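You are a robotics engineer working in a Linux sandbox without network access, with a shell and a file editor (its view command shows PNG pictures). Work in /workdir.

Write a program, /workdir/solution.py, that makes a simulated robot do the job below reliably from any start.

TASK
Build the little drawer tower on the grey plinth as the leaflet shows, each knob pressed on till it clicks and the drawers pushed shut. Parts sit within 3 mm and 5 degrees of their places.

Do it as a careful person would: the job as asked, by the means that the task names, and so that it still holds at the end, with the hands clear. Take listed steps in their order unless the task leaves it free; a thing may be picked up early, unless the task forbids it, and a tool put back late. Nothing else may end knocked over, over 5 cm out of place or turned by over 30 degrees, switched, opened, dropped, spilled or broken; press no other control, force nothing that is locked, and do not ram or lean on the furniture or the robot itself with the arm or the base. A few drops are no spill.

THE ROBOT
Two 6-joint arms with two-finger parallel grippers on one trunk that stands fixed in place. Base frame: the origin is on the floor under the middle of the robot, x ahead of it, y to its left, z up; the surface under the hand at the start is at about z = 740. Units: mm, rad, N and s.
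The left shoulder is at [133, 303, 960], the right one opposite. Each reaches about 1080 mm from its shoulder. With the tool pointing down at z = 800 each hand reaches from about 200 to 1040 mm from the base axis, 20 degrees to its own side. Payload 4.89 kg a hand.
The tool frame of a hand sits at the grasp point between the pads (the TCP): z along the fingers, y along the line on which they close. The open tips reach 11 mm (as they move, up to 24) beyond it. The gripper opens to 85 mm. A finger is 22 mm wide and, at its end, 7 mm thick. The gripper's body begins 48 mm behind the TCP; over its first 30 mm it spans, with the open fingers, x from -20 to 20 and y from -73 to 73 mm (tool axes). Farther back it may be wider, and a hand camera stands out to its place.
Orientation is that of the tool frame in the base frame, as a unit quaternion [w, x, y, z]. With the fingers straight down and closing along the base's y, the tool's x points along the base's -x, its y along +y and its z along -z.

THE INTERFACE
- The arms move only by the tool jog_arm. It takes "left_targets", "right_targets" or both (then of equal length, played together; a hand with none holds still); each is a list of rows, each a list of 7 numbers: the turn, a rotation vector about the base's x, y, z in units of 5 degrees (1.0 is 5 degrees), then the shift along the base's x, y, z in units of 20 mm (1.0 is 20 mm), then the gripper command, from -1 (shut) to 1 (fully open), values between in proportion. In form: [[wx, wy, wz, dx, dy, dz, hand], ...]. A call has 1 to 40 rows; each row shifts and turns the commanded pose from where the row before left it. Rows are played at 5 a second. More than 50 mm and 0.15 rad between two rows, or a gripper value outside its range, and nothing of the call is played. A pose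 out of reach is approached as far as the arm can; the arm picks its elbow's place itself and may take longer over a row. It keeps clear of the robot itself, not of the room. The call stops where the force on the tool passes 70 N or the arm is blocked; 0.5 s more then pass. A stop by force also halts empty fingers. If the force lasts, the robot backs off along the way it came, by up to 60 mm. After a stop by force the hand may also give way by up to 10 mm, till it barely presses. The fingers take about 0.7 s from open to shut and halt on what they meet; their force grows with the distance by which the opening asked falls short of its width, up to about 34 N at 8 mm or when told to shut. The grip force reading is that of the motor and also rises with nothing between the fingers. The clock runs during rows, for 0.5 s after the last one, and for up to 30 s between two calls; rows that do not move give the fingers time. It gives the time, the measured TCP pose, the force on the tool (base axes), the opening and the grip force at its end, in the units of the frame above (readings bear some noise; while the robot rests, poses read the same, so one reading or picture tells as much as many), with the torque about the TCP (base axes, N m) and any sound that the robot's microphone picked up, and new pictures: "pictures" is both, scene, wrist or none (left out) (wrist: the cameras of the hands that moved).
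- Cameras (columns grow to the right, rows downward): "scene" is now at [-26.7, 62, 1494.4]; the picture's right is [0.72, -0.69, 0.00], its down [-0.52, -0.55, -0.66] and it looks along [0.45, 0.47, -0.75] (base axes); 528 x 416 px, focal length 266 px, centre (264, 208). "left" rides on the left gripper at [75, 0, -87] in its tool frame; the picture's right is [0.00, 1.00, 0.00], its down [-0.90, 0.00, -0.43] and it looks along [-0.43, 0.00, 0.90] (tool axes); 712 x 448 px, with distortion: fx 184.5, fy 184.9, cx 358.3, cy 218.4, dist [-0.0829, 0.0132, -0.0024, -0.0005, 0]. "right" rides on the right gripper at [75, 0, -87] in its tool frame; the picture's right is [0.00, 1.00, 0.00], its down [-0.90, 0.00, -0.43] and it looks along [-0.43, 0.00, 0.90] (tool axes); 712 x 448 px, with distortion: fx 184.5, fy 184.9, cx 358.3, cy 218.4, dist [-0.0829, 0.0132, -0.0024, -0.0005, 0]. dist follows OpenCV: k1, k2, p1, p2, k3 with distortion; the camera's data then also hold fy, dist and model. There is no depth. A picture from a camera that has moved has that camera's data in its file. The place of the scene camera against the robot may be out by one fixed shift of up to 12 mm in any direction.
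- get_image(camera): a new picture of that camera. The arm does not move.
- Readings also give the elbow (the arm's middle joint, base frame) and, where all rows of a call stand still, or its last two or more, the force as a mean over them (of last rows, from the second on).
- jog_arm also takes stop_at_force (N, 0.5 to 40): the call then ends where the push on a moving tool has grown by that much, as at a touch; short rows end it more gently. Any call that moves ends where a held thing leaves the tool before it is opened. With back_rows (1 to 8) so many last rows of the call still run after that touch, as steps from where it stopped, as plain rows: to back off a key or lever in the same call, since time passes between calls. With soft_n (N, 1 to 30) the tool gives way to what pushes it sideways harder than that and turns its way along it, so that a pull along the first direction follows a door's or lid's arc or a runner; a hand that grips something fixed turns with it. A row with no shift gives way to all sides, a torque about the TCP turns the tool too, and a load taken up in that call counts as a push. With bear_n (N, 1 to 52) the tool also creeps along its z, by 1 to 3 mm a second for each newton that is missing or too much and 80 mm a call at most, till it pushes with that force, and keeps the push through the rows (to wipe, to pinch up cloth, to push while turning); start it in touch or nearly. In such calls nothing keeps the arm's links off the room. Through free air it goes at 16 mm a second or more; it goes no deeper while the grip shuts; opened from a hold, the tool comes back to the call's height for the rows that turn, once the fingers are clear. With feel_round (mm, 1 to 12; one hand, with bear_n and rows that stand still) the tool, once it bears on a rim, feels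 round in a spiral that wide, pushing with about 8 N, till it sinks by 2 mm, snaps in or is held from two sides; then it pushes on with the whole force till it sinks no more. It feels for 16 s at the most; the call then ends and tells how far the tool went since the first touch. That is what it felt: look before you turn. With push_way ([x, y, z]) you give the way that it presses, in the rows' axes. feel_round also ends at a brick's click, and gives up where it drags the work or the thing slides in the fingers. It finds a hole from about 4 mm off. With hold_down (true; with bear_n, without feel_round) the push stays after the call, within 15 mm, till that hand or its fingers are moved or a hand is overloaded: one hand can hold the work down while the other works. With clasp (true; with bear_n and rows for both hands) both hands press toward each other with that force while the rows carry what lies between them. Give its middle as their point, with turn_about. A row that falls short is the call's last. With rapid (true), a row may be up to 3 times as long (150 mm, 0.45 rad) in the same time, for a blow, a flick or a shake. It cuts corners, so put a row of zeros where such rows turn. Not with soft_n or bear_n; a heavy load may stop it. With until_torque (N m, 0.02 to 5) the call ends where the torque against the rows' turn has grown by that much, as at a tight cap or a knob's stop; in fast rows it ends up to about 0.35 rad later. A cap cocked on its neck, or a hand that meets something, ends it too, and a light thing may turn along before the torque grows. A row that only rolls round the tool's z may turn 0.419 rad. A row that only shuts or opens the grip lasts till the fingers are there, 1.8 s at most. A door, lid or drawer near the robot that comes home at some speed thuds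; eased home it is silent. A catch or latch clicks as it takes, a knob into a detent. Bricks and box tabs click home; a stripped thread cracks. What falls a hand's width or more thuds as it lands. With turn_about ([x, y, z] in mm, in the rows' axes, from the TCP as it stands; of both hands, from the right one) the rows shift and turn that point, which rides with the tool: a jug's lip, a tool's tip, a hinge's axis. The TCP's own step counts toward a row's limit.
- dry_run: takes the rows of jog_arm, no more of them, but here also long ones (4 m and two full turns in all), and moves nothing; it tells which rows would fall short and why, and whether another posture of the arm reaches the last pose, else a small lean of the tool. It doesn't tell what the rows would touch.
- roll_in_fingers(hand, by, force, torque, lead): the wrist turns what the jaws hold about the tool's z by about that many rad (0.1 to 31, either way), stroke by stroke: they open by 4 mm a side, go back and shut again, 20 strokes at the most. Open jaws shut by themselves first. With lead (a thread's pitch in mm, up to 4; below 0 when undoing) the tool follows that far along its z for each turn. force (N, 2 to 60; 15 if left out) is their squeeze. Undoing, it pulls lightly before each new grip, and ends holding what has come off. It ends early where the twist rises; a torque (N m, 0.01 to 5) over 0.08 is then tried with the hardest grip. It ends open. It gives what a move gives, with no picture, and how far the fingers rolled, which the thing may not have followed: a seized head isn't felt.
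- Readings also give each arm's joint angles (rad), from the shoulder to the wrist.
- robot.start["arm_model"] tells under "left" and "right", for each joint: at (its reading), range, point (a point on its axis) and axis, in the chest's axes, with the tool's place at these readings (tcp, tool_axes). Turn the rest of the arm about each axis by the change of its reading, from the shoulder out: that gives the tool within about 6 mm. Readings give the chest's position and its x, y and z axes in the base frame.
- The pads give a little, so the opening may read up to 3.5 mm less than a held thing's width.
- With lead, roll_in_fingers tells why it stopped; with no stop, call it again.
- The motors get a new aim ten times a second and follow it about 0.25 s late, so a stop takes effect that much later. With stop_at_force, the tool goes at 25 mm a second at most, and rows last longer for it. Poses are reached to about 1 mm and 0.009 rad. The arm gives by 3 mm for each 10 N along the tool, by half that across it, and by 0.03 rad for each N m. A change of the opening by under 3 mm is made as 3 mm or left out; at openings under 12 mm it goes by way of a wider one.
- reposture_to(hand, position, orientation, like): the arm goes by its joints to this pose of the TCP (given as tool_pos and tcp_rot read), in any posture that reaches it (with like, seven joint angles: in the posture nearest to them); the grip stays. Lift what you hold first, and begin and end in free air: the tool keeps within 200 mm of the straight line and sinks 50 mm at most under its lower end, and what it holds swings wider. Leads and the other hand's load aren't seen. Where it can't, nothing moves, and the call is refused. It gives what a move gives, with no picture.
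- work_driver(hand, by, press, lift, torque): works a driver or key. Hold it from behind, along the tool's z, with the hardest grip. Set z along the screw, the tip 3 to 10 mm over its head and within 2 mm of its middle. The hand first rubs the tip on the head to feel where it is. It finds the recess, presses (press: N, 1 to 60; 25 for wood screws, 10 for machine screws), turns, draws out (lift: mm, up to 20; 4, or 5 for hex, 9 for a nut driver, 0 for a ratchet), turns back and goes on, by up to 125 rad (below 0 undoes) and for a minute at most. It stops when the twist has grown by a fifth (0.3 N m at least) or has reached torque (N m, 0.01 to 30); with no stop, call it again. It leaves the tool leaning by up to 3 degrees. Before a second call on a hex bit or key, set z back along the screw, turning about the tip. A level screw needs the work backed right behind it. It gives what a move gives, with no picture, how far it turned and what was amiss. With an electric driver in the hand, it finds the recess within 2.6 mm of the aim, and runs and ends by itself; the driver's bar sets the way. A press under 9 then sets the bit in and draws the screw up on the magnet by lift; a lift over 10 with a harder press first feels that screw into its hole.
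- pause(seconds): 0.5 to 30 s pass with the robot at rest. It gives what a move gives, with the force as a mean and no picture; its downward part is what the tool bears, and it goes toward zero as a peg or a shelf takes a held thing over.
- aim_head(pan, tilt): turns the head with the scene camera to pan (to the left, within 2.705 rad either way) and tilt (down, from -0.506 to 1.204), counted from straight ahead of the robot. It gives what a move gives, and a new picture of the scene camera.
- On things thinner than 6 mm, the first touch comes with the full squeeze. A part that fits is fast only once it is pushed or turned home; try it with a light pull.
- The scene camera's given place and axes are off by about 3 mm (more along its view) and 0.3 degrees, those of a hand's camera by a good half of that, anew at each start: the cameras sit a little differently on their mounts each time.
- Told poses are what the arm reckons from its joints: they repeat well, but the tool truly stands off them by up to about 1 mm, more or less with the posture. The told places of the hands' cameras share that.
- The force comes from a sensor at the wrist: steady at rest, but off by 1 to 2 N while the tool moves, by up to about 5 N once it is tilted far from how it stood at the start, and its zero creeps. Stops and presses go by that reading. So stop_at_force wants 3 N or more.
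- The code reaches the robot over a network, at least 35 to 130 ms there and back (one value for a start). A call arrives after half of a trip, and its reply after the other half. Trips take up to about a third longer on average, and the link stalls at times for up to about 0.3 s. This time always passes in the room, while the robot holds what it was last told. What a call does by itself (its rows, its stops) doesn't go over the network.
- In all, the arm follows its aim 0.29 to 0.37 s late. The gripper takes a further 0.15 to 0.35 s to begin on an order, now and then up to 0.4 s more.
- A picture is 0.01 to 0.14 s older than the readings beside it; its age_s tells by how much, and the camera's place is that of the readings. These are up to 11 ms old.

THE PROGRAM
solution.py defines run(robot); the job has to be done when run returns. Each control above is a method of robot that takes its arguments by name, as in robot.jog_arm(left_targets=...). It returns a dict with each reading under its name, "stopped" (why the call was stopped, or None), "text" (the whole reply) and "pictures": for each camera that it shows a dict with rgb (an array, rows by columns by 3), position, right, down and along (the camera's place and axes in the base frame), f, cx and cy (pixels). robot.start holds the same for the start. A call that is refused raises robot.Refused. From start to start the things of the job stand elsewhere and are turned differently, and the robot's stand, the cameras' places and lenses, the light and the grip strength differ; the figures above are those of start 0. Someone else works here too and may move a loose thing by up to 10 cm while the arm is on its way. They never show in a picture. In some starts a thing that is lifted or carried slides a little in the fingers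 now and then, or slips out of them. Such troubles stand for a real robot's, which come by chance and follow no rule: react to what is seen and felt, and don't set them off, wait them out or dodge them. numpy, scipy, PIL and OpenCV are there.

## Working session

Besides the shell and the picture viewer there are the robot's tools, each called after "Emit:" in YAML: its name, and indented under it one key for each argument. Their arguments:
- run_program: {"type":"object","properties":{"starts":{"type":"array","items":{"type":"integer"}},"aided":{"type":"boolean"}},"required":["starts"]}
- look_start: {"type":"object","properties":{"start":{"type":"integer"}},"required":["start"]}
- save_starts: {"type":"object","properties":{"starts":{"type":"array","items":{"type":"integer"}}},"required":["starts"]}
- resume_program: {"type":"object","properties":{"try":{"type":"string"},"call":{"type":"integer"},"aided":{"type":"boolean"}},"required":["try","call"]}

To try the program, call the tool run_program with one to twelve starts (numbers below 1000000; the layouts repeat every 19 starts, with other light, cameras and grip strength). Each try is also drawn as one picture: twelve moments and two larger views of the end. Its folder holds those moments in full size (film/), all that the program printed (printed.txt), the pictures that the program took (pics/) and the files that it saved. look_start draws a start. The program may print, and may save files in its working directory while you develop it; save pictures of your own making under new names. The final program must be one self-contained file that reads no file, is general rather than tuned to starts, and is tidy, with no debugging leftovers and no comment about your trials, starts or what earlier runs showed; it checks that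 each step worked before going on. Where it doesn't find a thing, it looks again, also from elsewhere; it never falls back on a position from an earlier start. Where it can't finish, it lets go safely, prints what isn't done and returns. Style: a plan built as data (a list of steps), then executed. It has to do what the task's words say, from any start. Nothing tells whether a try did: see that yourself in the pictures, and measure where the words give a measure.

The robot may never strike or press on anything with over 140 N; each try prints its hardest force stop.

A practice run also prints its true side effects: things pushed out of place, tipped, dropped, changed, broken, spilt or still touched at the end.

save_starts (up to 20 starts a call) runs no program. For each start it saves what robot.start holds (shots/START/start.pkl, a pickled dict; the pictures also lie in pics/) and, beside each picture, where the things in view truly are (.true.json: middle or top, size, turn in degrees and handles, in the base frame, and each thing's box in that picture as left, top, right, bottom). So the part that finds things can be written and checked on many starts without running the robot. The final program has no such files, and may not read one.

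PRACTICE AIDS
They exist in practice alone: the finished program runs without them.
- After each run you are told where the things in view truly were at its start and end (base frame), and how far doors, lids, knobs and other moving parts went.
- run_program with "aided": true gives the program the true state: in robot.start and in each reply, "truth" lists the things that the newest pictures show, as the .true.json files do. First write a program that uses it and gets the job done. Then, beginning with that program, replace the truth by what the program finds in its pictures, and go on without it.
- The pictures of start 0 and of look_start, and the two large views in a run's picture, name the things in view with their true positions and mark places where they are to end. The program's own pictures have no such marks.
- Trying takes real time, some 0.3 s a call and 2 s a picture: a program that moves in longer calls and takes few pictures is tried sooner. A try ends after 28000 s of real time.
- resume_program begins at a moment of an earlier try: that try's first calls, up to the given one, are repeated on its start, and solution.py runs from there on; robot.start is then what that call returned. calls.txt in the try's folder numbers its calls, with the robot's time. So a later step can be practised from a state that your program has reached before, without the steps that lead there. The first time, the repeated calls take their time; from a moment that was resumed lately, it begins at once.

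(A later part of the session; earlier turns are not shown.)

```bash
cd /workdir && cat src/a_geo.py src/b_shapes.py src/c_robot.py
```

```text
"""Builds the little drawer tower on the grey plinth as the leaflet shows.

The parts are found by matching their edges in the hand cameras' pictures. Arms, grasps and paths are chosen by a
small planner. The job itself is the list PLAN; each step is checked and, if need be, done again.
Lengths are in mm; poses are 4 x 4 matrices in the robot's base frame unless a name says otherwise.
"""
import contextlib
import functools
import itertools
import math
import re
from collections import namedtuple

import cv2
import numpy as np
from scipy.sparse.csgraph import dijkstra
from scipy.spatial import Delaunay
from scipy.spatial.transform import Rotation

# ---------------------------------------------------------------- poses

X, Y, Z = np.eye(3)
CHANCE = np.random.default_rng(0)


def unit(v):
    return v / np.maximum(np.linalg.norm(v, axis=-1, keepdims=True), 1e-9)


def first(pair):
    return pair[0]


def grid(*axes):
    return np.array(list(itertools.product(*axes)), float)


def pose(rotation=np.eye(3), position=(0, 0, 0)):
    shape = np.broadcast_shapes(np.shape(rotation)[:-2], np.shape(position)[:-1])
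    T = np.zeros(shape + (4, 4))
    T[..., :3, :3], T[..., :3, 3], T[..., 3, 3] = rotation, position, 1
    return T


def shift(position):
    return pose(position=position)


def turn(axis, degrees):
    return pose(Rotation.from_rotvec(np.multiply.outer(np.radians(degrees), axis)).as_matrix())


def aim(z, x, position=(0, 0, 0)):
    """The pose whose z axis is z and whose x axis is as near to x as can be."""
    z = unit(np.asarray(z, float))
    x = unit(x - z * np.sum(x * z, -1, keepdims=True))
    return pose(np.stack(np.broadcast_arrays(x, np.cross(z, x), z), -1), position)


def inverse(T):
    R = np.swapaxes(T[..., :3, :3], -1, -2)
    return pose(R, -np.einsum('...ij,...j->...i', R, T[..., :3, 3]))


def carry(T, points):
    return points @ np.swapaxes(T[..., :3, :3], -1, -2) + T[..., None, :3, 3]


def twist(A, B):
    """The turn (a rotation vector) and the shift that take A to B."""
    R = B[..., :3, :3] @ np.swapaxes(A[..., :3, :3], -1, -2)
    return Rotation.from_matrix(R).as_rotvec(), B[..., :3, 3] - A[..., :3, 3]


def apart(A, B):
    """How far two poses differ, in mm and in degrees."""
    w, d = twist(A, B)
    return np.linalg.norm(d, axis=-1), np.degrees(np.linalg.norm(w, axis=-1))


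def between(A, B, step=10.0, degrees=3.0):
    """Poses on the straight way from A to B."""
    (w, d), (length, angle) = twist(A, B), apart(A, B)
    s = np.linspace(0, 1, 2 + int(max(length / step, angle / degrees)))[:, None]
    return pose(Rotation.from_rotvec(s * w).as_matrix() @ A[:3, :3], A[:3, 3] + s * d)


def heading(degrees):
    a = np.radians(degrees)
    return np.stack([np.cos(a), np.sin(a), 0 * a], -1)


def bearing(v):
    return math.degrees(math.atan2(v[1], v[0]))


# ---------------------------------------------------------------- shapes

Solid = namedtuple('Solid', 'pose half radius')       # a prism along its z with rounded corners
ALONG = {'x': np.array([Y, Z, X]).T, 'y': np.array([Z, X, Y]).T, 'z': np.eye(3)}


def block(x, y, z, radius=0.0, along='z'):
    low, high = np.sort([x, y, z]).T
    return Solid(pose(ALONG[along], (low + high) / 2), ALONG[along].T @ (high - low) / 2, radius)


def rod(x, y, z, radius):
    return block((x - radius, x + radius), (y - radius, y + radius), z, radius)


def moved(solids, T):
    return [s._replace(pose=T @ s.pose) for s in solids]


def centre_of(shape, T):
    return carry(T, shape.middle[None])[..., 0, :]


def outline(solid, piece):
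    """A solid's edges in short pieces: points, the normals of the two faces that meet there, and the rounding."""
    (a, b, c), r = solid.half, solid.radius
    spots = (np.arange(5) + 0.5) / 5
    pieces = []

    def line(start, end, n1, n2, rounding):
        length = np.linalg.norm(end - start)
        count = round(length / piece + 0.2)
        for s in (np.arange(count)[:, None] + spots) / max(count, 1):
            pieces.append(np.broadcast_arrays(start + s[:, None] * (end - start), n1, n2, rounding))

    for quarter in range(4):
        u, v = heading(90 * quarter), heading(90 * quarter + 90)
        corner = (u + v) * (a - r, b - r, 0)
        line(corner - c * Z, corner + c * Z, u, v, r)
        for end in (-Z, Z):
            rim = corner + r * u + c * end
            line(rim, rim - 2 * v * (corner @ v), u, end, 0.0)
            count = round(r / 5.5 + 0.1)
            for s in (np.arange(count)[:, None] + spots) / max(count, 1):
                out = heading(90 * (quarter + s))
                pieces.append(np.broadcast_arrays(corner + r * out + c * end, out, end, 0.0))
    points, n1, n2, rounding = np.moveaxis(np.reshape(pieces, (-1, 4, 5, 3)), 1, 0)
    R = solid.pose[:3, :3]
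    return carry(solid.pose, points), n1 @ R.T, n2 @ R.T, rounding[..., :1]


def inside(solid, points):
    beyond = np.abs((points - solid.pose[:3, 3]) @ solid.pose[:3, :3]) - solid.half
    return (beyond[..., 2] < 0) & (np.linalg.norm(np.maximum(beyond[..., :2] + solid.radius, 0), axis=-1)
                                   <= solid.radius)


class Shape:
    """A union of solids, the first of them less a hollow, with the edges that a camera can see on it."""

    def __init__(self, solids, hollow=None, piece=14.0):
        self.solids, self.hollow = solids, hollow
        prisms = solids + [hollow] * bool(hollow)
        slabs = np.array([X, Y, Z, unit(X + Y), unit(X - Y)])
        self.normals = np.array([slabs @ s.pose[:3, :3].T for s in prisms])
        self.middles = np.einsum('mkj,mj->mk', self.normals, [s.pose[:3, 3] for s in prisms])
        self.reach = np.array([np.abs(slabs) @ s.half - [0, 0, 0, 0.42 * s.radius, 0.42 * s.radius] for s in prisms])
        corners = np.array(list(itertools.product((-1, 1), repeat=3)))
        points = np.vstack([carry(s.pose, corners * s.half) for s in solids])
        self.middle, self.half = (points.max(0) + points.min(0)) / 2, np.ptp(points, axis=0) / 2
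        self.corners = self.middle + corners * self.half
        outlines = [outline(s, piece) for s in solids]
        if hollow:
            outlines.append(outline(hollow, piece))
        points, n1, n2, rounding = map(np.concatenate, zip(*outlines))
        signs = np.array([(1, 1), (1, -1), (-1, 1), (-1, -1)])
        filled = np.array([self.holds(points + 0.3 * (a * n1 + b * n2)).mean(1) > 0.5 for a, b in signs]).T
        rounded, count = rounding[:, 0, 0] > 0, filled.sum(1)
        self.groove = (count == 3) & ~rounded
        outward = np.where(self.groove[:, None], signs[filled.argmin(1)], -signs[filled.argmax(1)])
        outward[rounded] = 1
        under, over = (self.holds(points + (rounding + d) * unit(n1 + n2)).mean(1) > 0.5 for d in (-0.4, 0.4))
        keep = np.where(rounded, under & ~over, count % 2 == 1)
        self.edges = [e[keep] for e in (points, n1 * outward[:, None, :1], n2 * outward[:, None, 1:], rounding)]
        self.groove = self.groove[keep]

    def holds(self, points):
        within = [inside(s, points) for s in self.solids]
        if self.hollow:
            within[0] &= ~inside(self.hollow, points)
        return np.any(within, 0)

    def hides(self, eye, points, margin=-0.15):
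        """Whether the shape lies between the eye and the points (all in the shape's axes)."""
        normals, reach = self.normals.reshape(-1, 3).T, self.reach + margin
        if self.hollow:
            reach[-1] = self.reach[-1] + abs(margin)
        rate = ((points - eye) @ normals).astype(np.float32)
        rate[rate == 0] = 1e-6
        middle = (self.middles.ravel() - eye @ normals).astype(np.float32) / rate
        half = reach.ravel().astype(np.float32) / np.abs(rate)
        split = points.shape[:-1] + reach.shape
        enter = np.maximum((middle - half).reshape(split).max(-1), 0)
        leave = np.minimum((middle + half).reshape(split).min(-1), 1)
        hit = enter < leave
        if self.hollow:
            hit[..., 0] &= (enter[..., -1] > enter[..., 0]) | (leave[..., -1] < leave[..., 0])
        return hit[..., :len(self.solids)].any(-1)

    def seen_from(self, eye):
        """The edges as they show from the eye: points, directions, outward normals, and which of them show."""
        points, n1, n2, rounding = self.edges
        view = unit(eye - points)
        f1, f2 = np.sum(n1 * view, -1, keepdims=True), np.sum(n2 * view, -1, keepdims=True)
        skyline = f1 * f2 < 0
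        out = unit(np.where(skyline & (rounding > 0), np.abs(f2) * n1 + np.abs(f1) * n2, n1 + n2))
        points = points + rounding * out
        shows = (skyline & ~self.groove[:, None, None] | (f1 > 0) & (f2 > 0) & (rounding <= 2.5))[..., 0]
        shows[shows] = ~self.hides(eye, (points + (0.3 + 0.09 * rounding) * out)[shows])
        return points, np.cross(n1, n2), out, shows


class Stack:
    """Shapes with their poses, seen as one."""

    def __init__(self, parts):
        self.parts = parts
        self.corners = np.vstack([carry(T, shape.corners) for shape, T in parts])
        self.middle, self.half = (self.corners.max(0) + self.corners.min(0)) / 2, np.ptp(self.corners, axis=0) / 2
        self.groove = np.concatenate([shape.groove for shape, _ in parts])

    def hides(self, eye, points, margin=-0.15):
        return np.any([shape.hides(carry(inverse(T), eye[None])[0], carry(inverse(T), points), margin)
                       for shape, T in self.parts], 0)

    def seen_from(self, eye):
        pieces = []
        for shape, T in self.parts:
            points, along, out, shows = shape.seen_from(carry(inverse(T), eye[None])[0])
            points, along, out = carry(T, points), along @ T[:3, :3].T, out @ T[:3, :3].T
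            for other, where in self.parts:
                if where is not T and shows.any():
                    ends = carry(inverse(where), np.vstack([eye, (points + 0.5 * out)[shows]]))
                    shows[shows] = ~other.hides(ends[0], ends[1:])
            pieces.append((points, along, out, shows))
        return tuple(map(np.concatenate, zip(*pieces)))


# Sizes of the things. A thing's x runs to its right, y to its back, z up.
DESK_HEIGHT, TRAY_FLOOR = 740.0, 4.0
POSTS = list(itertools.product((-56.0, 56.0), (-52.0, 52.0)))
PLINTH_HEIGHT, STOREY, FLOOR, PEG = 10.0, 46.0, 2.2, 7.0
DRAWER_LENGTH, DRAWER_HEIGHT, STUD = 112.0, 40.8, 7.0

PLINTH = Shape([block((-63, 63), (-60, 60), (0, PLINTH_HEIGHT), 3.0)] + [rod(x, y, (10, 15), 2.6) for x, y in POSTS])
FRAME = Shape([block((-51.7, 51.7), (-58.3, 59), (0, 45.7))]
              + [rod(x, y, z, radius) for x, y in POSTS for z, radius in (((0, 45.7), 7.0), ((45.7, 53), 2.7))],
              block((-48.8, 48.8), (-58.3, 56), (FLOOR, 45.7)))
TOP = Shape([block((-63.9, 63.9), (-61, 61), (10.5, 26.5), 8.0)] + [rod(x, y, (0, 10.5), 7.0) for x, y in POSTS]
            + [block((-47, 47), (56 * s, 58.5 * s), (0, 10.5)) for s in (-1, 1)],
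            block((-61.1, 61.1), (-58.2, 58.2), (13, 26.5), 5.2))
DRAWER = Shape([block((-47.8, 47.8), (0, DRAWER_LENGTH), (0, DRAWER_HEIGHT), 2.5),
                block((-2.8, 2.8), (-STUD, 0), (17.6, 23.2), 2.8, 'y')],
               block((-46, 46), (1.8, DRAWER_LENGTH - 1.8), (2, DRAWER_HEIGHT)))
KNOB = Shape([rod(0, 0, (0, 9), 7.0), rod(0, 0, (9, 16), 10.25)], piece=8.0)
LEAFLET = Shape(moved([block((-210, 210), (0, 296), (-1, 0))], shift((0, -96, 0.5)) @ turn(X, 60)), piece=35.0)


def tray(width, depth):
    x, y = np.array([-0.5, 0.5]) * width, np.array([-0.5, 0.5]) * depth
    return Shape([block(x, y, (0, 11), 12.0)], block(x * (1 - 6 / width), y * (1 - 6 / depth), (4, 11), 9.0), 25.0)


# ---------------------------------------------------------------- the robot's build

UPPER_ARM, FOREARM, OFFSET, WRIST, HAND = 425.0, 392.0, 134.0, 100.0, 242.0
MOUNT = np.array([60.0, 420.0, 960.0])                # of the left arm; the right one is its mirror image
MIRROR = {'left': np.array([1.0, 1.0, 1.0]), 'right': np.array([1.0, -1.0, 1.0])}
LENS = np.array([75.0, 0.0, -87.0])                   # the hand camera in the tool's axes
FULL_OPENING = 85.0


def joints_for(side, T):
    """Joint angles for tool poses (NaN where out of reach), with the elbow up."""
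    z, x = T[..., :3, 2] * MIRROR[side], T[..., :3, 0] * MIRROR[side]
    d = T[..., :3, 3] * MIRROR[side] - HAND * z - MOUNT
    with np.errstate(invalid='ignore'):
        pan = np.arctan2(d[..., 1], d[..., 0]) + np.arcsin(OFFSET / np.hypot(d[..., 0], d[..., 1]))
        ahead = heading(np.degrees(pan))
        pitch = np.arctan2(-np.sum(z * ahead, -1), -z[..., 2])
        out, up = np.sum(d * ahead, -1) - WRIST * np.cos(pitch), d[..., 2] + WRIST * np.sin(pitch)
        elbow = np.arccos((out ** 2 + up ** 2 - UPPER_ARM ** 2 - FOREARM ** 2) / (2 * UPPER_ARM * FOREARM))
        lift = np.arctan2(out, up) - np.arctan2(FOREARM * np.sin(elbow), UPPER_ARM + FOREARM * np.cos(elbow))
        swing = np.arccos(np.clip(-np.sum(z * np.cross(Z, ahead), -1), -1, 1))
    link = ahead * np.cos(pitch)[..., None] - Z * np.sin(pitch)[..., None]
    roll = np.arctan2(np.sum(np.cross(z, link) * x, -1), -np.sum(link * x, -1))
    return np.stack([-pan, lift, elbow, lift + elbow - pitch, swing, roll], -1)


def posture(side, q):
    """The tool's pose and the arm's corners (shoulder, elbow twice, wrist three times) for joint angles."""
    pan, lift, elbow, bend, swing, roll = np.moveaxis(q, -1, 0)[..., None]
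    ahead = heading(np.degrees(-pan[..., 0]))
    across, pitch = np.cross(Z, ahead), lift + elbow - bend

    def lean(angle):
        return ahead * np.sin(angle) + Z * np.cos(angle)

    link = lean(pitch + math.pi / 2)
    corners = np.cumsum([MOUNT - 138 * across, UPPER_ARM * lean(lift), 131 * across, FOREARM * lean(lift + elbow),
                         -127 * across, WRIST * link], 0)
    z = -across * np.cos(swing) - lean(pitch) * np.sin(swing)
    x = -link * np.cos(roll) + np.cross(z, link) * np.sin(roll)
    m = MIRROR[side]
    return aim(z * m, x * m, (corners[-1] + HAND * z) * m), np.moveaxis(corners, 0, -2) * m


def fingertip(opening):
    """How far the tips reach beyond the TCP; the fingers swing on links."""
    return math.sqrt(57.5 ** 2 - (opening / 2 - 5.6) ** 2) - 33.0


@functools.lru_cache(64)
def pads(opening):
    """The two fingertips as a camera sees them: a dark pad on a lighter holder each."""
    tip = fingertip(opening) + 0.35
    return Shape([block((-10.8, 10.8), (s * (opening / 2 + inner), s * (opening / 2 + outer)), (tip - 37.2, tip))
                  for s in (-1, 1) for inner, outer in ((0.15, 1.45), (1.85, 6.85))], piece=7.0)


@functools.lru_cache(64)
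def hand_balls(opening):
    """The hand as balls (x, y, z, radius) in the tool's axes: the fingers, and the rest with the camera."""
    tip, half = fingertip(opening), opening / 2
    fingers = [(x, s * (half + 3.7), tip - back, 5.5) for s in (-1, 1) for x in (-7, 7) for back in (4, 14, 24)]
    rest = [(0, 0, -108, 41), (0, 0, -148, 41), (0, 0, -190, 42), (48, 0, -115, 16), (78, 0, -100, 22)]
    for s in (-1, 1):
        rest += [(-41, s * 6, z, 18) for z in (-94, -110)]
        rest += [(x, s * (half + 8), tip - 43, 11) for x in (-10, 10)]
        rest += [(0, s * (half + 10), tip - 30, 12), (0, s * (half + 22), tip - 49, 15),
                 (0, s * (half / 2 + 10), -52, 22), (0, s * (half / 2 + 38), -57, 17),
                 (0, s * 54, -76, 20), (0, s * 20, -76, 26)]
    return np.array(fingers, float), np.array(rest, float)
```

```bash
cd /workdir && cat src/d_vision.py src/e_finding.py
```

```text
# ---------------------------------------------------------------- seeing

Fit = namedtuple('Fit', 'pose support seen spread')   # support: share of the visible edges that the pictures show

SIGHT = 750.0                                         # a camera tells little of what lies further off


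def camera_pose(picture):
    return aim(picture['along'], np.array(picture['right']), picture['position'])


class View:
    """A hand camera's picture with its geometry; lens is the camera's pose in the tool's axes."""

    def __init__(self, picture, tool, lens, opening):
        self.picture, self.camera = picture, tool @ lens
        self.eye, self.tool, self.opening = self.camera[:3, 3], tool, opening
        self.focal = np.array([picture['f'], picture.get('fy', picture['f'])])
        self.centre = np.array([picture['cx'], picture['cy']]) - 0.5
        self.distortion = picture.get('dist', [0.0] * 5)
        self.pads, self.load = pads(opening), []

    def rgb(self):
        return np.ascontiguousarray(self.picture['rgb'], np.float32)

    def hsv(self):
        return cv2.cvtColor(cv2.GaussianBlur(self.rgb, (0, 0), 0.8), cv2.COLOR_RGB2HSV)

    def project(self, points):
        """Pixels of points; those behind the camera land far outside the picture."""
        local = (points - self.eye) @ self.camera[:3, :3]
        depth = np.maximum(local[..., 2], 1e-3 * np.linalg.norm(local, axis=-1) + 1e-6)
        x, y = np.clip(local[..., 0] / depth, -4, 4), np.clip(local[..., 1] / depth, -4, 4)
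        k1, k2, p1, p2, k3 = self.distortion
        r2 = x * x + y * y
        scale = 1 + r2 * (k1 + r2 * (k2 + r2 * k3))
        return np.stack([x * scale + 2 * p1 * x * y + p2 * (r2 + 2 * x * x),
                         y * scale + p1 * (r2 + 2 * y * y) + 2 * p2 * x * y], -1) * self.focal + self.centre

    def frames(self, pixels):
        return np.all((pixels > 4) & (pixels < np.array(self.picture['rgb'].shape[1::-1]) - 5), -1)

    def behind_hand(self, points):
        to_tool = inverse(self.tool)
        eye, local = carry(to_tool, self.eye[None])[0], carry(to_tool, points)
        balls = np.array([b for b in hand_balls(self.opening)[1] if b[0] < 40])
        rays, offsets = local - eye, balls[:, :3] - eye
        nearest = unit(rays) @ offsets.T
        hit = (np.sum(offsets ** 2, -1) - nearest ** 2 < (balls[:, 3] + 1) ** 2) & (nearest > 0)
        hidden = (hit & (nearest < np.linalg.norm(rays, axis=-1)[..., None] + 10)).any(-1)
        return hidden | self.pads.hides(eye, local, 1.2)

    def in_sight(self, points, others):
        clear = self.frames(self.project(points)) & ~self.behind_hand(points)
        for other, where in [*others, *self.load]:
            back = inverse(where)
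            clear[clear] = ~other.hides(carry(back, self.eye[None])[0], carry(back, points[clear]), -0.4)
        return clear

    def sample(self, pixels, image=None, method=cv2.INTER_LINEAR):
        image = self.rgb if image is None else image
        grid = pixels.reshape(len(pixels), -1, 2).astype(np.float32)
        values = cv2.remap(image, grid, None, method, borderMode=cv2.BORDER_REPLICATE)
        return values.reshape(pixels.shape[:-1] + image.shape[2:])

    def rays(self, pixels):
        lens = np.array([[self.focal[0], 0, self.centre[0]], [0, self.focal[1], self.centre[1]], [0, 0, 1]])
        flat = cv2.undistortPointsIter(pixels[:, None], lens, np.array(self.distortion, float), None, None,
                                       (cv2.TERM_CRITERIA_COUNT, 25, 0))[:, 0]
        return unit(np.column_stack([flat, np.ones(len(flat))]) @ self.camera[:3, :3].T)

    def edgels(self):
        """Rays through the picture's edge pixels, and rays one pixel further along each edge."""
        level = 600 * np.log(cv2.GaussianBlur(self.rgb, (0, 0), 0.7) + 35)
        gx, gy = (cv2.Sobel(level, cv2.CV_32F, *order) for order in ((1, 0), (0, 1)))
        rows, columns = np.nonzero(cv2.Canny(gx.astype(np.int16), gy.astype(np.int16), 90, 170, L2gradient=True))
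        xx, xy, yy = (cv2.blur(g.sum(-1), (3, 3))[rows, columns] for g in (gx * gx, gx * gy, gy * gy))
        along = heading(np.degrees(0.5 * np.arctan2(2 * xy, xx - yy)) + 90)[:, :2]
        pixels = np.column_stack([columns, rows]).astype(float)
        rays = self.rays(pixels)
        free = ~self.behind_hand(self.eye + 400 * rays)
        return rays[free], self.rays(pixels + along)[free]

    def edgels_on(self, height):
        """Where the edge pixels would lie on a level plane, and their directions there in degrees."""
        rays, further = self.edgels
        near = (height - self.eye[2]) * rays[:, 2] > (height - self.eye[2]) ** 2 / SIGHT
        a, b = (self.eye[:2] + r[near, :2] * (height - self.eye[2]) / r[near, 2:] for r in (rays, further))
        return a, np.degrees(np.arctan2(*(b - a).T[::-1]))

    def edges(self, shape, T, others):
        """The shape's edge points in the base frame, their directions, which are in sight and which are grooves."""
        points, along, _, shows = shape.seen_from(carry(inverse(T), self.eye[None])[0])
        points, along = carry(T, points), along @ T[:3, :3].T
        if shape is not self.pads:
            shows[shows] = self.in_sight(points[shows], others)
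        rows = shows.sum(1) >= 3
        return points[rows], along[rows], shows[rows], shape.groove[rows]


def crowding(pixels):
    """How many edge pieces fall on the same pixels as each piece, itself included."""
    middles, spans = pixels.mean(1), 1.25 * (pixels[:, -1] - pixels[:, 0])
    along, lengths = unit(spans), np.linalg.norm(spans, axis=-1) + 1e-3
    ahead, aside = (axis @ middles.T - np.sum(axis * middles, 1)[:, None] for axis in (along, along[:, ::-1] * (1, -1)))
    shared = np.clip(np.add.outer(lengths, lengths) / 2 - np.abs(ahead), 0, np.minimum.outer(lengths, lengths))
    return np.maximum(np.sum(shared * np.exp(-(aside / 1.2) ** 2) * (along @ along.T) ** 4, 1) / lengths, 1)


def steps_near(view, points, along, shows, groove, pivot, doubt):
    """For each edge piece: how its pixel moves with the pose, and the steps in the picture that lie near it."""
    pixels = view.project(points)
    rates = np.stack([view.project(points + 0.1 * axis) - pixels for axis in (X, Y, Z)], -1) / 0.1
    tangent = np.einsum('cpij,cpj->cpi', rates, along)
    normal = unit(tangent) @ [[0, -1], [1, 0]]
    gain = np.einsum('cpi,cpij->cpj', normal, rates)
    share = (shows / shows.sum(1, keepdims=True))[..., None]
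    motion = np.sum(np.concatenate([gain, np.cross(points - pivot, gain)], -1) * share, 1)
    reach = np.clip(2.5 * np.linalg.norm(motion @ doubt, axis=1) + 2, 3, 16)
    offsets = np.arange(-2 * math.ceil(reach.max()) - 2, 2 * math.ceil(reach.max()) + 3) / 2
    strips = view.sample(pixels[:, :, None] + normal[:, :, None] * offsets[:, None], method=cv2.INTER_CUBIC)
    profile = np.sum(strips * share[..., None], 1)
    slope = np.linalg.norm(profile[:, 2:] - profile[:, :-2], axis=-1)
    before, here, after = slope[:, :-2], slope[:, 1:-1], slope[:, 2:]
    places = offsets[2:-2] + 0.25 * (before - after) / np.minimum(before - 2 * here + after, -1e-6)
    contrast = here / (np.linalg.norm(profile[:, 2:-2], axis=-1) + 60)
    strength = contrast ** 2 / (contrast ** 2 + 0.025 ** 2) * (0.7 + 0.3 * np.minimum(contrast / 0.15, 1))
    strength *= (here > before) & (here >= after) & (np.abs(offsets[2:-2]) <= reach[:, None])
    best = np.argsort(-strength, 1)[:, :6]
    length = np.linalg.norm(pixels[:, -1] - pixels[:, 0], axis=-1) * shows.mean(1)
    return (motion, np.take_along_axis(places, best, 1), np.take_along_axis(strength, best, 1),
            np.minimum(length / 8, 1) * np.where(groove, 0.5, 1) / crowding(pixels))


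def fit(shape, guess, views, mm, degrees, others=(), axes=np.eye(3), rounds=3, centre=None):
    """The pose near the guess at which the shape's edges meet those in the views; others may hide some of them.

    mm and degrees tell how far off the guess may be along and about each of the axes, which meet in the centre.
    """
    doubt = np.kron(np.eye(2), axes) * np.concatenate([np.broadcast_to(mm, 3), np.radians(np.broadcast_to(degrees, 3))])
    centre = centre_of(shape, guess) if centre is None else centre
    state, T, wide = np.zeros(6), guess, True
    for _ in range(rounds):
        pivot = centre + doubt[:3] @ state
        sights = [(view, *view.edges(shape, T, others)) for view in views]
        found = [steps_near(*sight, pivot, doubt * (1 if wide else 0.15)) for sight in sights if len(sight[1])]
        if not found:
            return Fit(guess, 0.0, 0.0, np.full(3, np.inf))
        motion, places, strength, weight = map(np.concatenate, zip(*found))
        motion = motion @ doubt
        trials = state + np.random.default_rng(0).normal(size=(60 if wide else 1, 6)) * wide
        trials[0] = state
        for blur in (2.5, 2.0, 1.5, 1.1, 0.8, 0.6, 0.5) if wide else (0.8, 0.6, 0.5, 0.45):
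            misses = places - ((trials - state) @ motion.T)[..., None]
            pull = strength * np.exp(-0.5 * (misses / blur) ** 2)
            pull *= weight[:, None] / (pull.sum(-1, keepdims=True) + 0.25) / blur ** 2
            stiffness = np.einsum('tc,ci,cj->tij', pull.sum(-1), motion, motion, optimize=True) + np.eye(6)
            force = np.sum(pull * misses, -1) @ motion - trials
            trials = trials + np.linalg.solve(stiffness, force[..., None])[..., 0]
        misses = places - ((trials - state) @ motion.T)[..., None]
        matched = np.max(strength * np.exp(-0.5 * (misses / 0.6) ** 2), -1) @ weight
        best = np.argmax(matched - 0.25 * np.sum(trials ** 2, 1))
        wide = wide and np.abs(motion @ (trials[best] - state)).max() > 5
        state = trials[best]
        change = doubt @ state
        T = pose(Rotation.from_rotvec(change[3:]).as_matrix(), centre + change[:3]) @ shift(-centre) @ guess
    spread = np.sqrt(np.diag(doubt @ np.linalg.inv(stiffness[best]) @ doubt.T))[:3]
    return Fit(T, matched[best] / weight.sum(), weight.sum(), spread)


def judge(shape, T, views, others):
    """Support and amount of the edges seen at a pose, allowing each view its own small error."""
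    fits = [fit(shape, T, [view], 0.8, 0.3, others, rounds=1) for view in views]
    seen = sum(f.seen for f in fits)
    return sum(f.support * f.seen for f in fits) / max(seen, 1e-6), seen


def tint(hue):
    """Tells how much each pixel looks like plastic of this hue."""
    def likeness(view):
        off = np.abs((view.hsv[..., 0] - hue + 180) % 360 - 180)
        return np.clip((32 - off) / 8, 0, 1) * np.clip((view.hsv[..., 1] - 0.1) / 0.1, 0, 1)
    return likeness


def grey(view):
    """Tells how much each pixel looks grey or white under the room's light."""
    return np.clip((0.36 - view.hsv[..., 1]) / 0.1, 0, 1)


def coverage(shape, T, views, likeness, others):
    """How much of what shows of the shape has the right colour."""
    inner = shape.middle + 0.8 * shape.half * (np.indices((5, 5, 5)).reshape(3, -1).T / 2 - 1)
    values = [0.5]
    for view in views:
        spots = carry(T, inner[shape.hides(carry(inverse(T), view.eye[None])[0], inner, 2.0)])
        spots = spots[view.in_sight(spots, others)]
        if len(spots):
            values += list(view.sample(view.project(spots), likeness(view)).ravel())
    return float(np.mean(values))


def landmarks(shape, rest):
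    """Points on the edges that show from above, their directions (NaN if steep), and points within the outline."""
    points, along, out, shows = shape.seen_from(carry(inverse(rest), 5000 * Z[None])[0])
    points, along, out = carry(rest, points[:, 2]), along[:, 2] @ rest[:3, :3].T, out[:, 2] @ rest[:3, :3].T
    keep = shows[:, 2] & ~shape.groove & (out[:, 2] > (-0.3 if shape in (KNOB, LEAFLET) else 0.3))
    if shape is LEAFLET:
        keep &= points[:, 2] < 125
    points, along = points[keep], along[keep]
    angles = np.where(np.abs(along[:, 2]) > 0.45, np.nan, np.degrees(np.arctan2(along[:, 1], along[:, 0])))
    return points, angles, 0.7 * points[::3] + 0.3 * (points.max(0) + points.min(0)) / 2


def likely_places(shape, lies, likeness, views, centre, radius, count):
    """Poses around a centre at which the shape's upper edges and colour show in the views, best first.

    lies: pairs of a pose in which the shape may rest around the origin, and the headings at which to try it.
    """
    cell = float(np.clip(shape.half.max() / 18, 1.5, 5))
    border, size = int(np.linalg.norm(shape.half + np.abs(shape.middle) * (1, 1, 0)) / cell) + 4, int(2 * radius / cell)
    corner = centre[:2] - radius - border * cell
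    spots = corner + cell * np.moveaxis(np.indices((size + 2 * border,) * 2), 0, -1)

    @functools.cache
    def evidence(level):
        """On a level plane: twelve maps of edges by direction, one of any edges, and one of the colour."""
        height = DESK_HEIGHT + TRAY_FLOOR / 2 + cell * level
        votes, watchers = np.zeros((14,) + spots.shape[:2], np.float32), np.float32(0.3)
        plane = np.dstack([spots, np.full(spots.shape[:2], height)])
        for view in views:
            pixels, distance = view.project(plane), np.linalg.norm(plane - view.eye, axis=-1)
            free = cv2.resize(np.float32(~view.behind_hand(plane[::4, ::4])), distance.shape[::-1])
            weight = view.frames(pixels) * (distance < SIGHT) * free * np.float32(np.minimum(300 / distance, 1) ** 2)
            edgels, directions = view.edgels_on(height)
            index = np.round((edgels - corner) / cell).astype(int)
            within = np.all((index >= 0) & (index < len(spots)), 1)
            marks = np.zeros((13,) + spots.shape[:2], np.float32)
            for nudge in (-8, 8):
                marks[np.round((directions[within] + nudge) / 15).astype(int) % 12, *index[within].T] = 1
            marks[12] = marks.max(0)
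            for layer, mark in zip(votes, marks):
                layer += weight * (0.3 * mark + 0.7 * cv2.dilate(mark, np.ones((3, 3), np.uint8)))
            votes[13] += weight * view.sample(pixels, likeness(view))
            watchers = watchers + weight
        return np.uint8(255 * votes / watchers)

    def gather(points, layers, yaw):
        total = np.zeros((size, size), np.float32)
        for (i, j, k), layer in zip(np.round(carry(turn(Z, yaw), points) / cell).astype(int), layers):
            total += evidence(k)[int(layer), border + i:border + i + size, border + j:border + j + size]
        return total / 255 / len(points)

    places, near = [], int(max(5, 0.3 * shape.half.max() / cell))
    for rest, turns in lies:
        points, angles, inner = landmarks(shape, rest)
        scores = np.array([gather(points, np.nan_to_num(np.round((angles + yaw) / 15) % 12, nan=12), yaw)
                           * (0.2 + gather(inner, [13] * len(inner), yaw)) for yaw in turns])
        for _ in range(count // len(lies) + 2):
            k, i, j = np.unravel_index(scores.argmax(), scores.shape)
            place = shift([*spots[i + border, j + border], DESK_HEIGHT + TRAY_FLOOR / 2])
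            places.append((scores[k, i, j], place @ turn(Z, turns[k]) @ rest))
            similar = np.abs((turns - turns[k] + 180) % 360 - 180) < 25
            scores[similar, max(i - near, 0):i + near + 1, max(j - near, 0):j + near + 1] = 0
    return [T for score, T in sorted(places, key=first, reverse=True) if score > 0]


# ---------------------------------------------------------------- finding the things

Kind = namedtuple('Kind', 'shape likeness period doubtful rests lookalikes')


def resting(shape, R):
    """The shape turned like this and set on the origin."""
    corners = carry(R, np.vstack([carry(s.pose, grid(*np.outer(s.half, (-1, 1)))) for s in shape.solids]))
    return shift(-np.append(carry(R, shape.middle[None])[0, :2], corners[:, 2].min())) @ R


def kind(shape, likeness, period, doubtful, rests=(np.eye(4),), lookalikes=()):
    """period: the turn about its z after which it is the same; rests: how it can lie, the usual way first."""
    return Kind(shape, likeness, period, doubtful, [resting(shape, R) for R in rests], lookalikes)


BOX_RESTS = [turn(X, 0), turn(X, -90), turn(Y, 90), turn(Y, -90), turn(X, 180)]
KINDS = {
    'frame tray': kind(tray(310, 310), grey, 90, 0.3),
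    'drawer tray': kind(tray(220, 270), grey, 180, 0.3),
    'leaflet': kind(LEAFLET, grey, 360, 0.55),
    'plinth': kind(PLINTH, grey, 180, 0.48, lookalikes=(90,)),
    'frame': kind(FRAME, grey, 360, 0.47, BOX_RESTS, (90, 180, 270)),
    'top': kind(TOP, grey, 180, 0.45, BOX_RESTS[::4], (90,)),
    'knob': kind(KNOB, grey, 0, 0.45, [turn(X, 0), turn(X, 90), turn(X, 180)]),
    **{f'{colour} drawer': kind(DRAWER, tint(hue), 360, 0.48, [BOX_RESTS[1], BOX_RESTS[0]] + BOX_RESTS[2:])
       for colour, hue in (('pink', 350), ('teal', 165), ('purple', 275))},
}


def kind_of(name):
    return KINDS[name.rstrip(' 0123456789')]


def shape_of(name):
    return kind_of(name).shape


def neighbours(shape, T, things):
    """Those of the things (shape, pose) that stand near enough to hide some of this one."""
    reach = shape.half.max() + 120
    return [(other, where) for other, where in things if other.half.max() < 100 or other is LEAFLET
            if np.linalg.norm(centre_of(other, where) - centre_of(shape, T)) < other.half.max() + reach]


def overlap(shape, T, other, where):
    """Whether two things would be in one another; what lies on a tray is not."""
    if other.half[2] < 6 < shape.half[2] and shape is not PLINTH or shape.half[2] < 6 < other.half[2]:
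        return False
    inner = shape.middle + 0.7 * shape.half * (np.indices((5, 5, 5)).reshape(3, -1).T / 2 - 1)
    local = carry(inverse(where) @ T, inner)
    return np.any(local[:, 2] < 1.7 * (local[:, 1] + 96), where=np.all(np.abs(local[:, :2]) < (210, 96), 1)) \
        if other is LEAFLET else np.all(np.abs(local - other.middle) < other.half, 1).any()


def best_views(shape, T, views, others, count=4):
    """The views that show most of the shape, near ones first."""
    def worth(view):
        points = carry(T, shape.corners)
        return view.in_sight(points, others).sum() / np.linalg.norm(points.mean(0) - view.eye) ** 2
    return sorted(views, key=worth, reverse=True)[:count]


def hollowness(T, views, others):
    """Above zero where the pictures show a drawer's inner corners as they would be at this pose."""
    votes = 0.0
    for view in views:
        facing = unit(view.eye - centre_of(DRAWER, T)) @ T[:3, 2]
        points, along, shows, inner = view.edges(DRAWER, T, others)
        if facing > 0.12 and inner.any():
            _, places, strength, weight = steps_near(view, points[inner], along[inner], shows[inner], True, T[:3, 3],
                                                     np.zeros((6, 6)))
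            votes += min(facing, 0.4) * (np.max(strength * np.exp(-0.5 * (places / 1.2) ** 2), -1) - 0.48) @ weight
    return votes


def inspect(sort, guess, views, things, lean=1.5):
    """Fits a thing near a rough guess that may lean by so many degrees. Returns a score up to 1, and the pose."""
    shape = sort.shape
    others = neighbours(shape, guess, things)
    views = best_views(shape, guess, views, others)
    loose = np.clip(shape.half.max() / 12, 2.5, 8)
    rise = max(2.5, shape.half.max() * math.radians(lean))
    T = fit(shape, guess, views, (loose, loose, rise), (lean, lean, max(lean, 3)), others, rounds=3 + (lean > 2)).pose
    support, seen = judge(shape, T, views, others)
    enough = min(shape.half.max() / 3, 15)
    return support * seen / (seen + enough) * min(1.0, coverage(shape, T, views, sort.likeness, others) / 0.8), T


def right_way_round(sort, T, views, things):
    """The pose, or that of its lookalikes which the pictures bear out best."""
    shape = sort.shape
    if shape is DRAWER:
        flipped = T @ shift(shape.middle) @ turn(Y, 180) @ shift(-shape.middle)
        return max(T, flipped, key=lambda each: hollowness(each, views, neighbours(shape, T, things)))
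    if not sort.lookalikes or T[2, 2] < 0.9:
        return T
    return max((inspect(sort, T @ turn(Z, angle), views, things) for angle in (0, *sort.lookalikes)), key=first)[1]


def lies_of(sort, mess):
    """How a thing may lie, with the headings to try: as usual (mess 0), on any side (1), or leaning as well (2)."""
    rests = sort.rests[:None if mess else 1]
    if mess > 1 and sort.shape is not KNOB:
        rests = rests + [resting(sort.shape, turn(axis, angle) @ R)
                         for R in rests for axis in (X, Y) for angle in (-30, -15, 15, 30, 45)]
    step = np.clip(330 // sort.shape.half.max(), 3, 30)
    return [(R, np.arange(0, sort.period or 1 if abs(R[2, 2]) > 0.999 else 360, step)) for R in rests]


def recognise(names, views, centre, radius, things, mess=0, hints=(), lenience=0.0):
    """Poses of the named things around a centre, among known things (shape, pose). Those not seen are left out.

    hints are pairs of a name and a pose that is worth trying for it.
    """
    offers = []
    for sort in KINDS.values():
        number = sum(kind_of(name) is sort for name in names)
        if number:
            count = 6 + 6 * number + 10 * mess
            guesses = likely_places(sort.shape, lies_of(sort, mess), sort.likeness, views, centre, radius, 2 * count)
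            guesses = [T for T in guesses if not any(overlap(sort.shape, T, *thing) for thing in things)][:count]
            guesses += [T for name, T in hints if kind_of(name) is sort]
            tried = sorted((inspect(sort, T, views, things) for T in guesses), key=first, reverse=True)
            if mess:
                tried += [inspect(sort, T, views, things, 7) for _, T in tried[:4 * mess + 2 * number]]
            offers += [(score, T, sort) for score, T in tried]
    found = {}
    for score, T, sort in sorted(offers, key=first, reverse=True):
        free = [name for name in names if kind_of(name) is sort and name not in found]
        rivals = [thing for thing in things if thing[0] is sort.shape] + [(shape_of(n), at) for n, at in found.items()]
        if free and score + lenience > sort.doubtful and not any(overlap(sort.shape, T, *each) for each in rivals):
            found[free[0]] = T
            log('   found', free[0], round(score, 2), centre_of(sort.shape, T).round(), T[2, :3].round(2))  #DBG
    return {name: right_way_round(kind_of(name), T, views,
                                  things + [(shape_of(n), at) for n, at in found.items() if n != name])
            for name, T in found.items()}


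def find_tower(stack, guess, views, things):
    """The pose of what has been built, up to a hand's width from the guess; the guess itself if nothing shows."""
    sort = Kind(stack, lambda view: np.ones_like(view.hsv[..., 0]), 360, 0.36, [], (90,) * (len(stack.parts) == 1))
    score, T = inspect(sort, guess, views, things)
    lies = [(np.eye(4), bearing(guess[:3, 0]) + np.arange(-45, 46, 5))]
    guesses = likely_places(stack, lies, sort.likeness, views, guess[:3, 3], 130, 6)
    better, elsewhere = max((inspect(sort, each, views, things) for each in guesses), key=first, default=(0, T))
    log('   find tower', round(score, 2), round(better, 2), show(inverse(guess) @ T), show(inverse(guess) @ elsewhere))  #DBG
    if better > max(score, sort.doubtful) + 0.05:
        return right_way_round(sort, elsewhere, views, things)
    return T if score > sort.doubtful else guess
```

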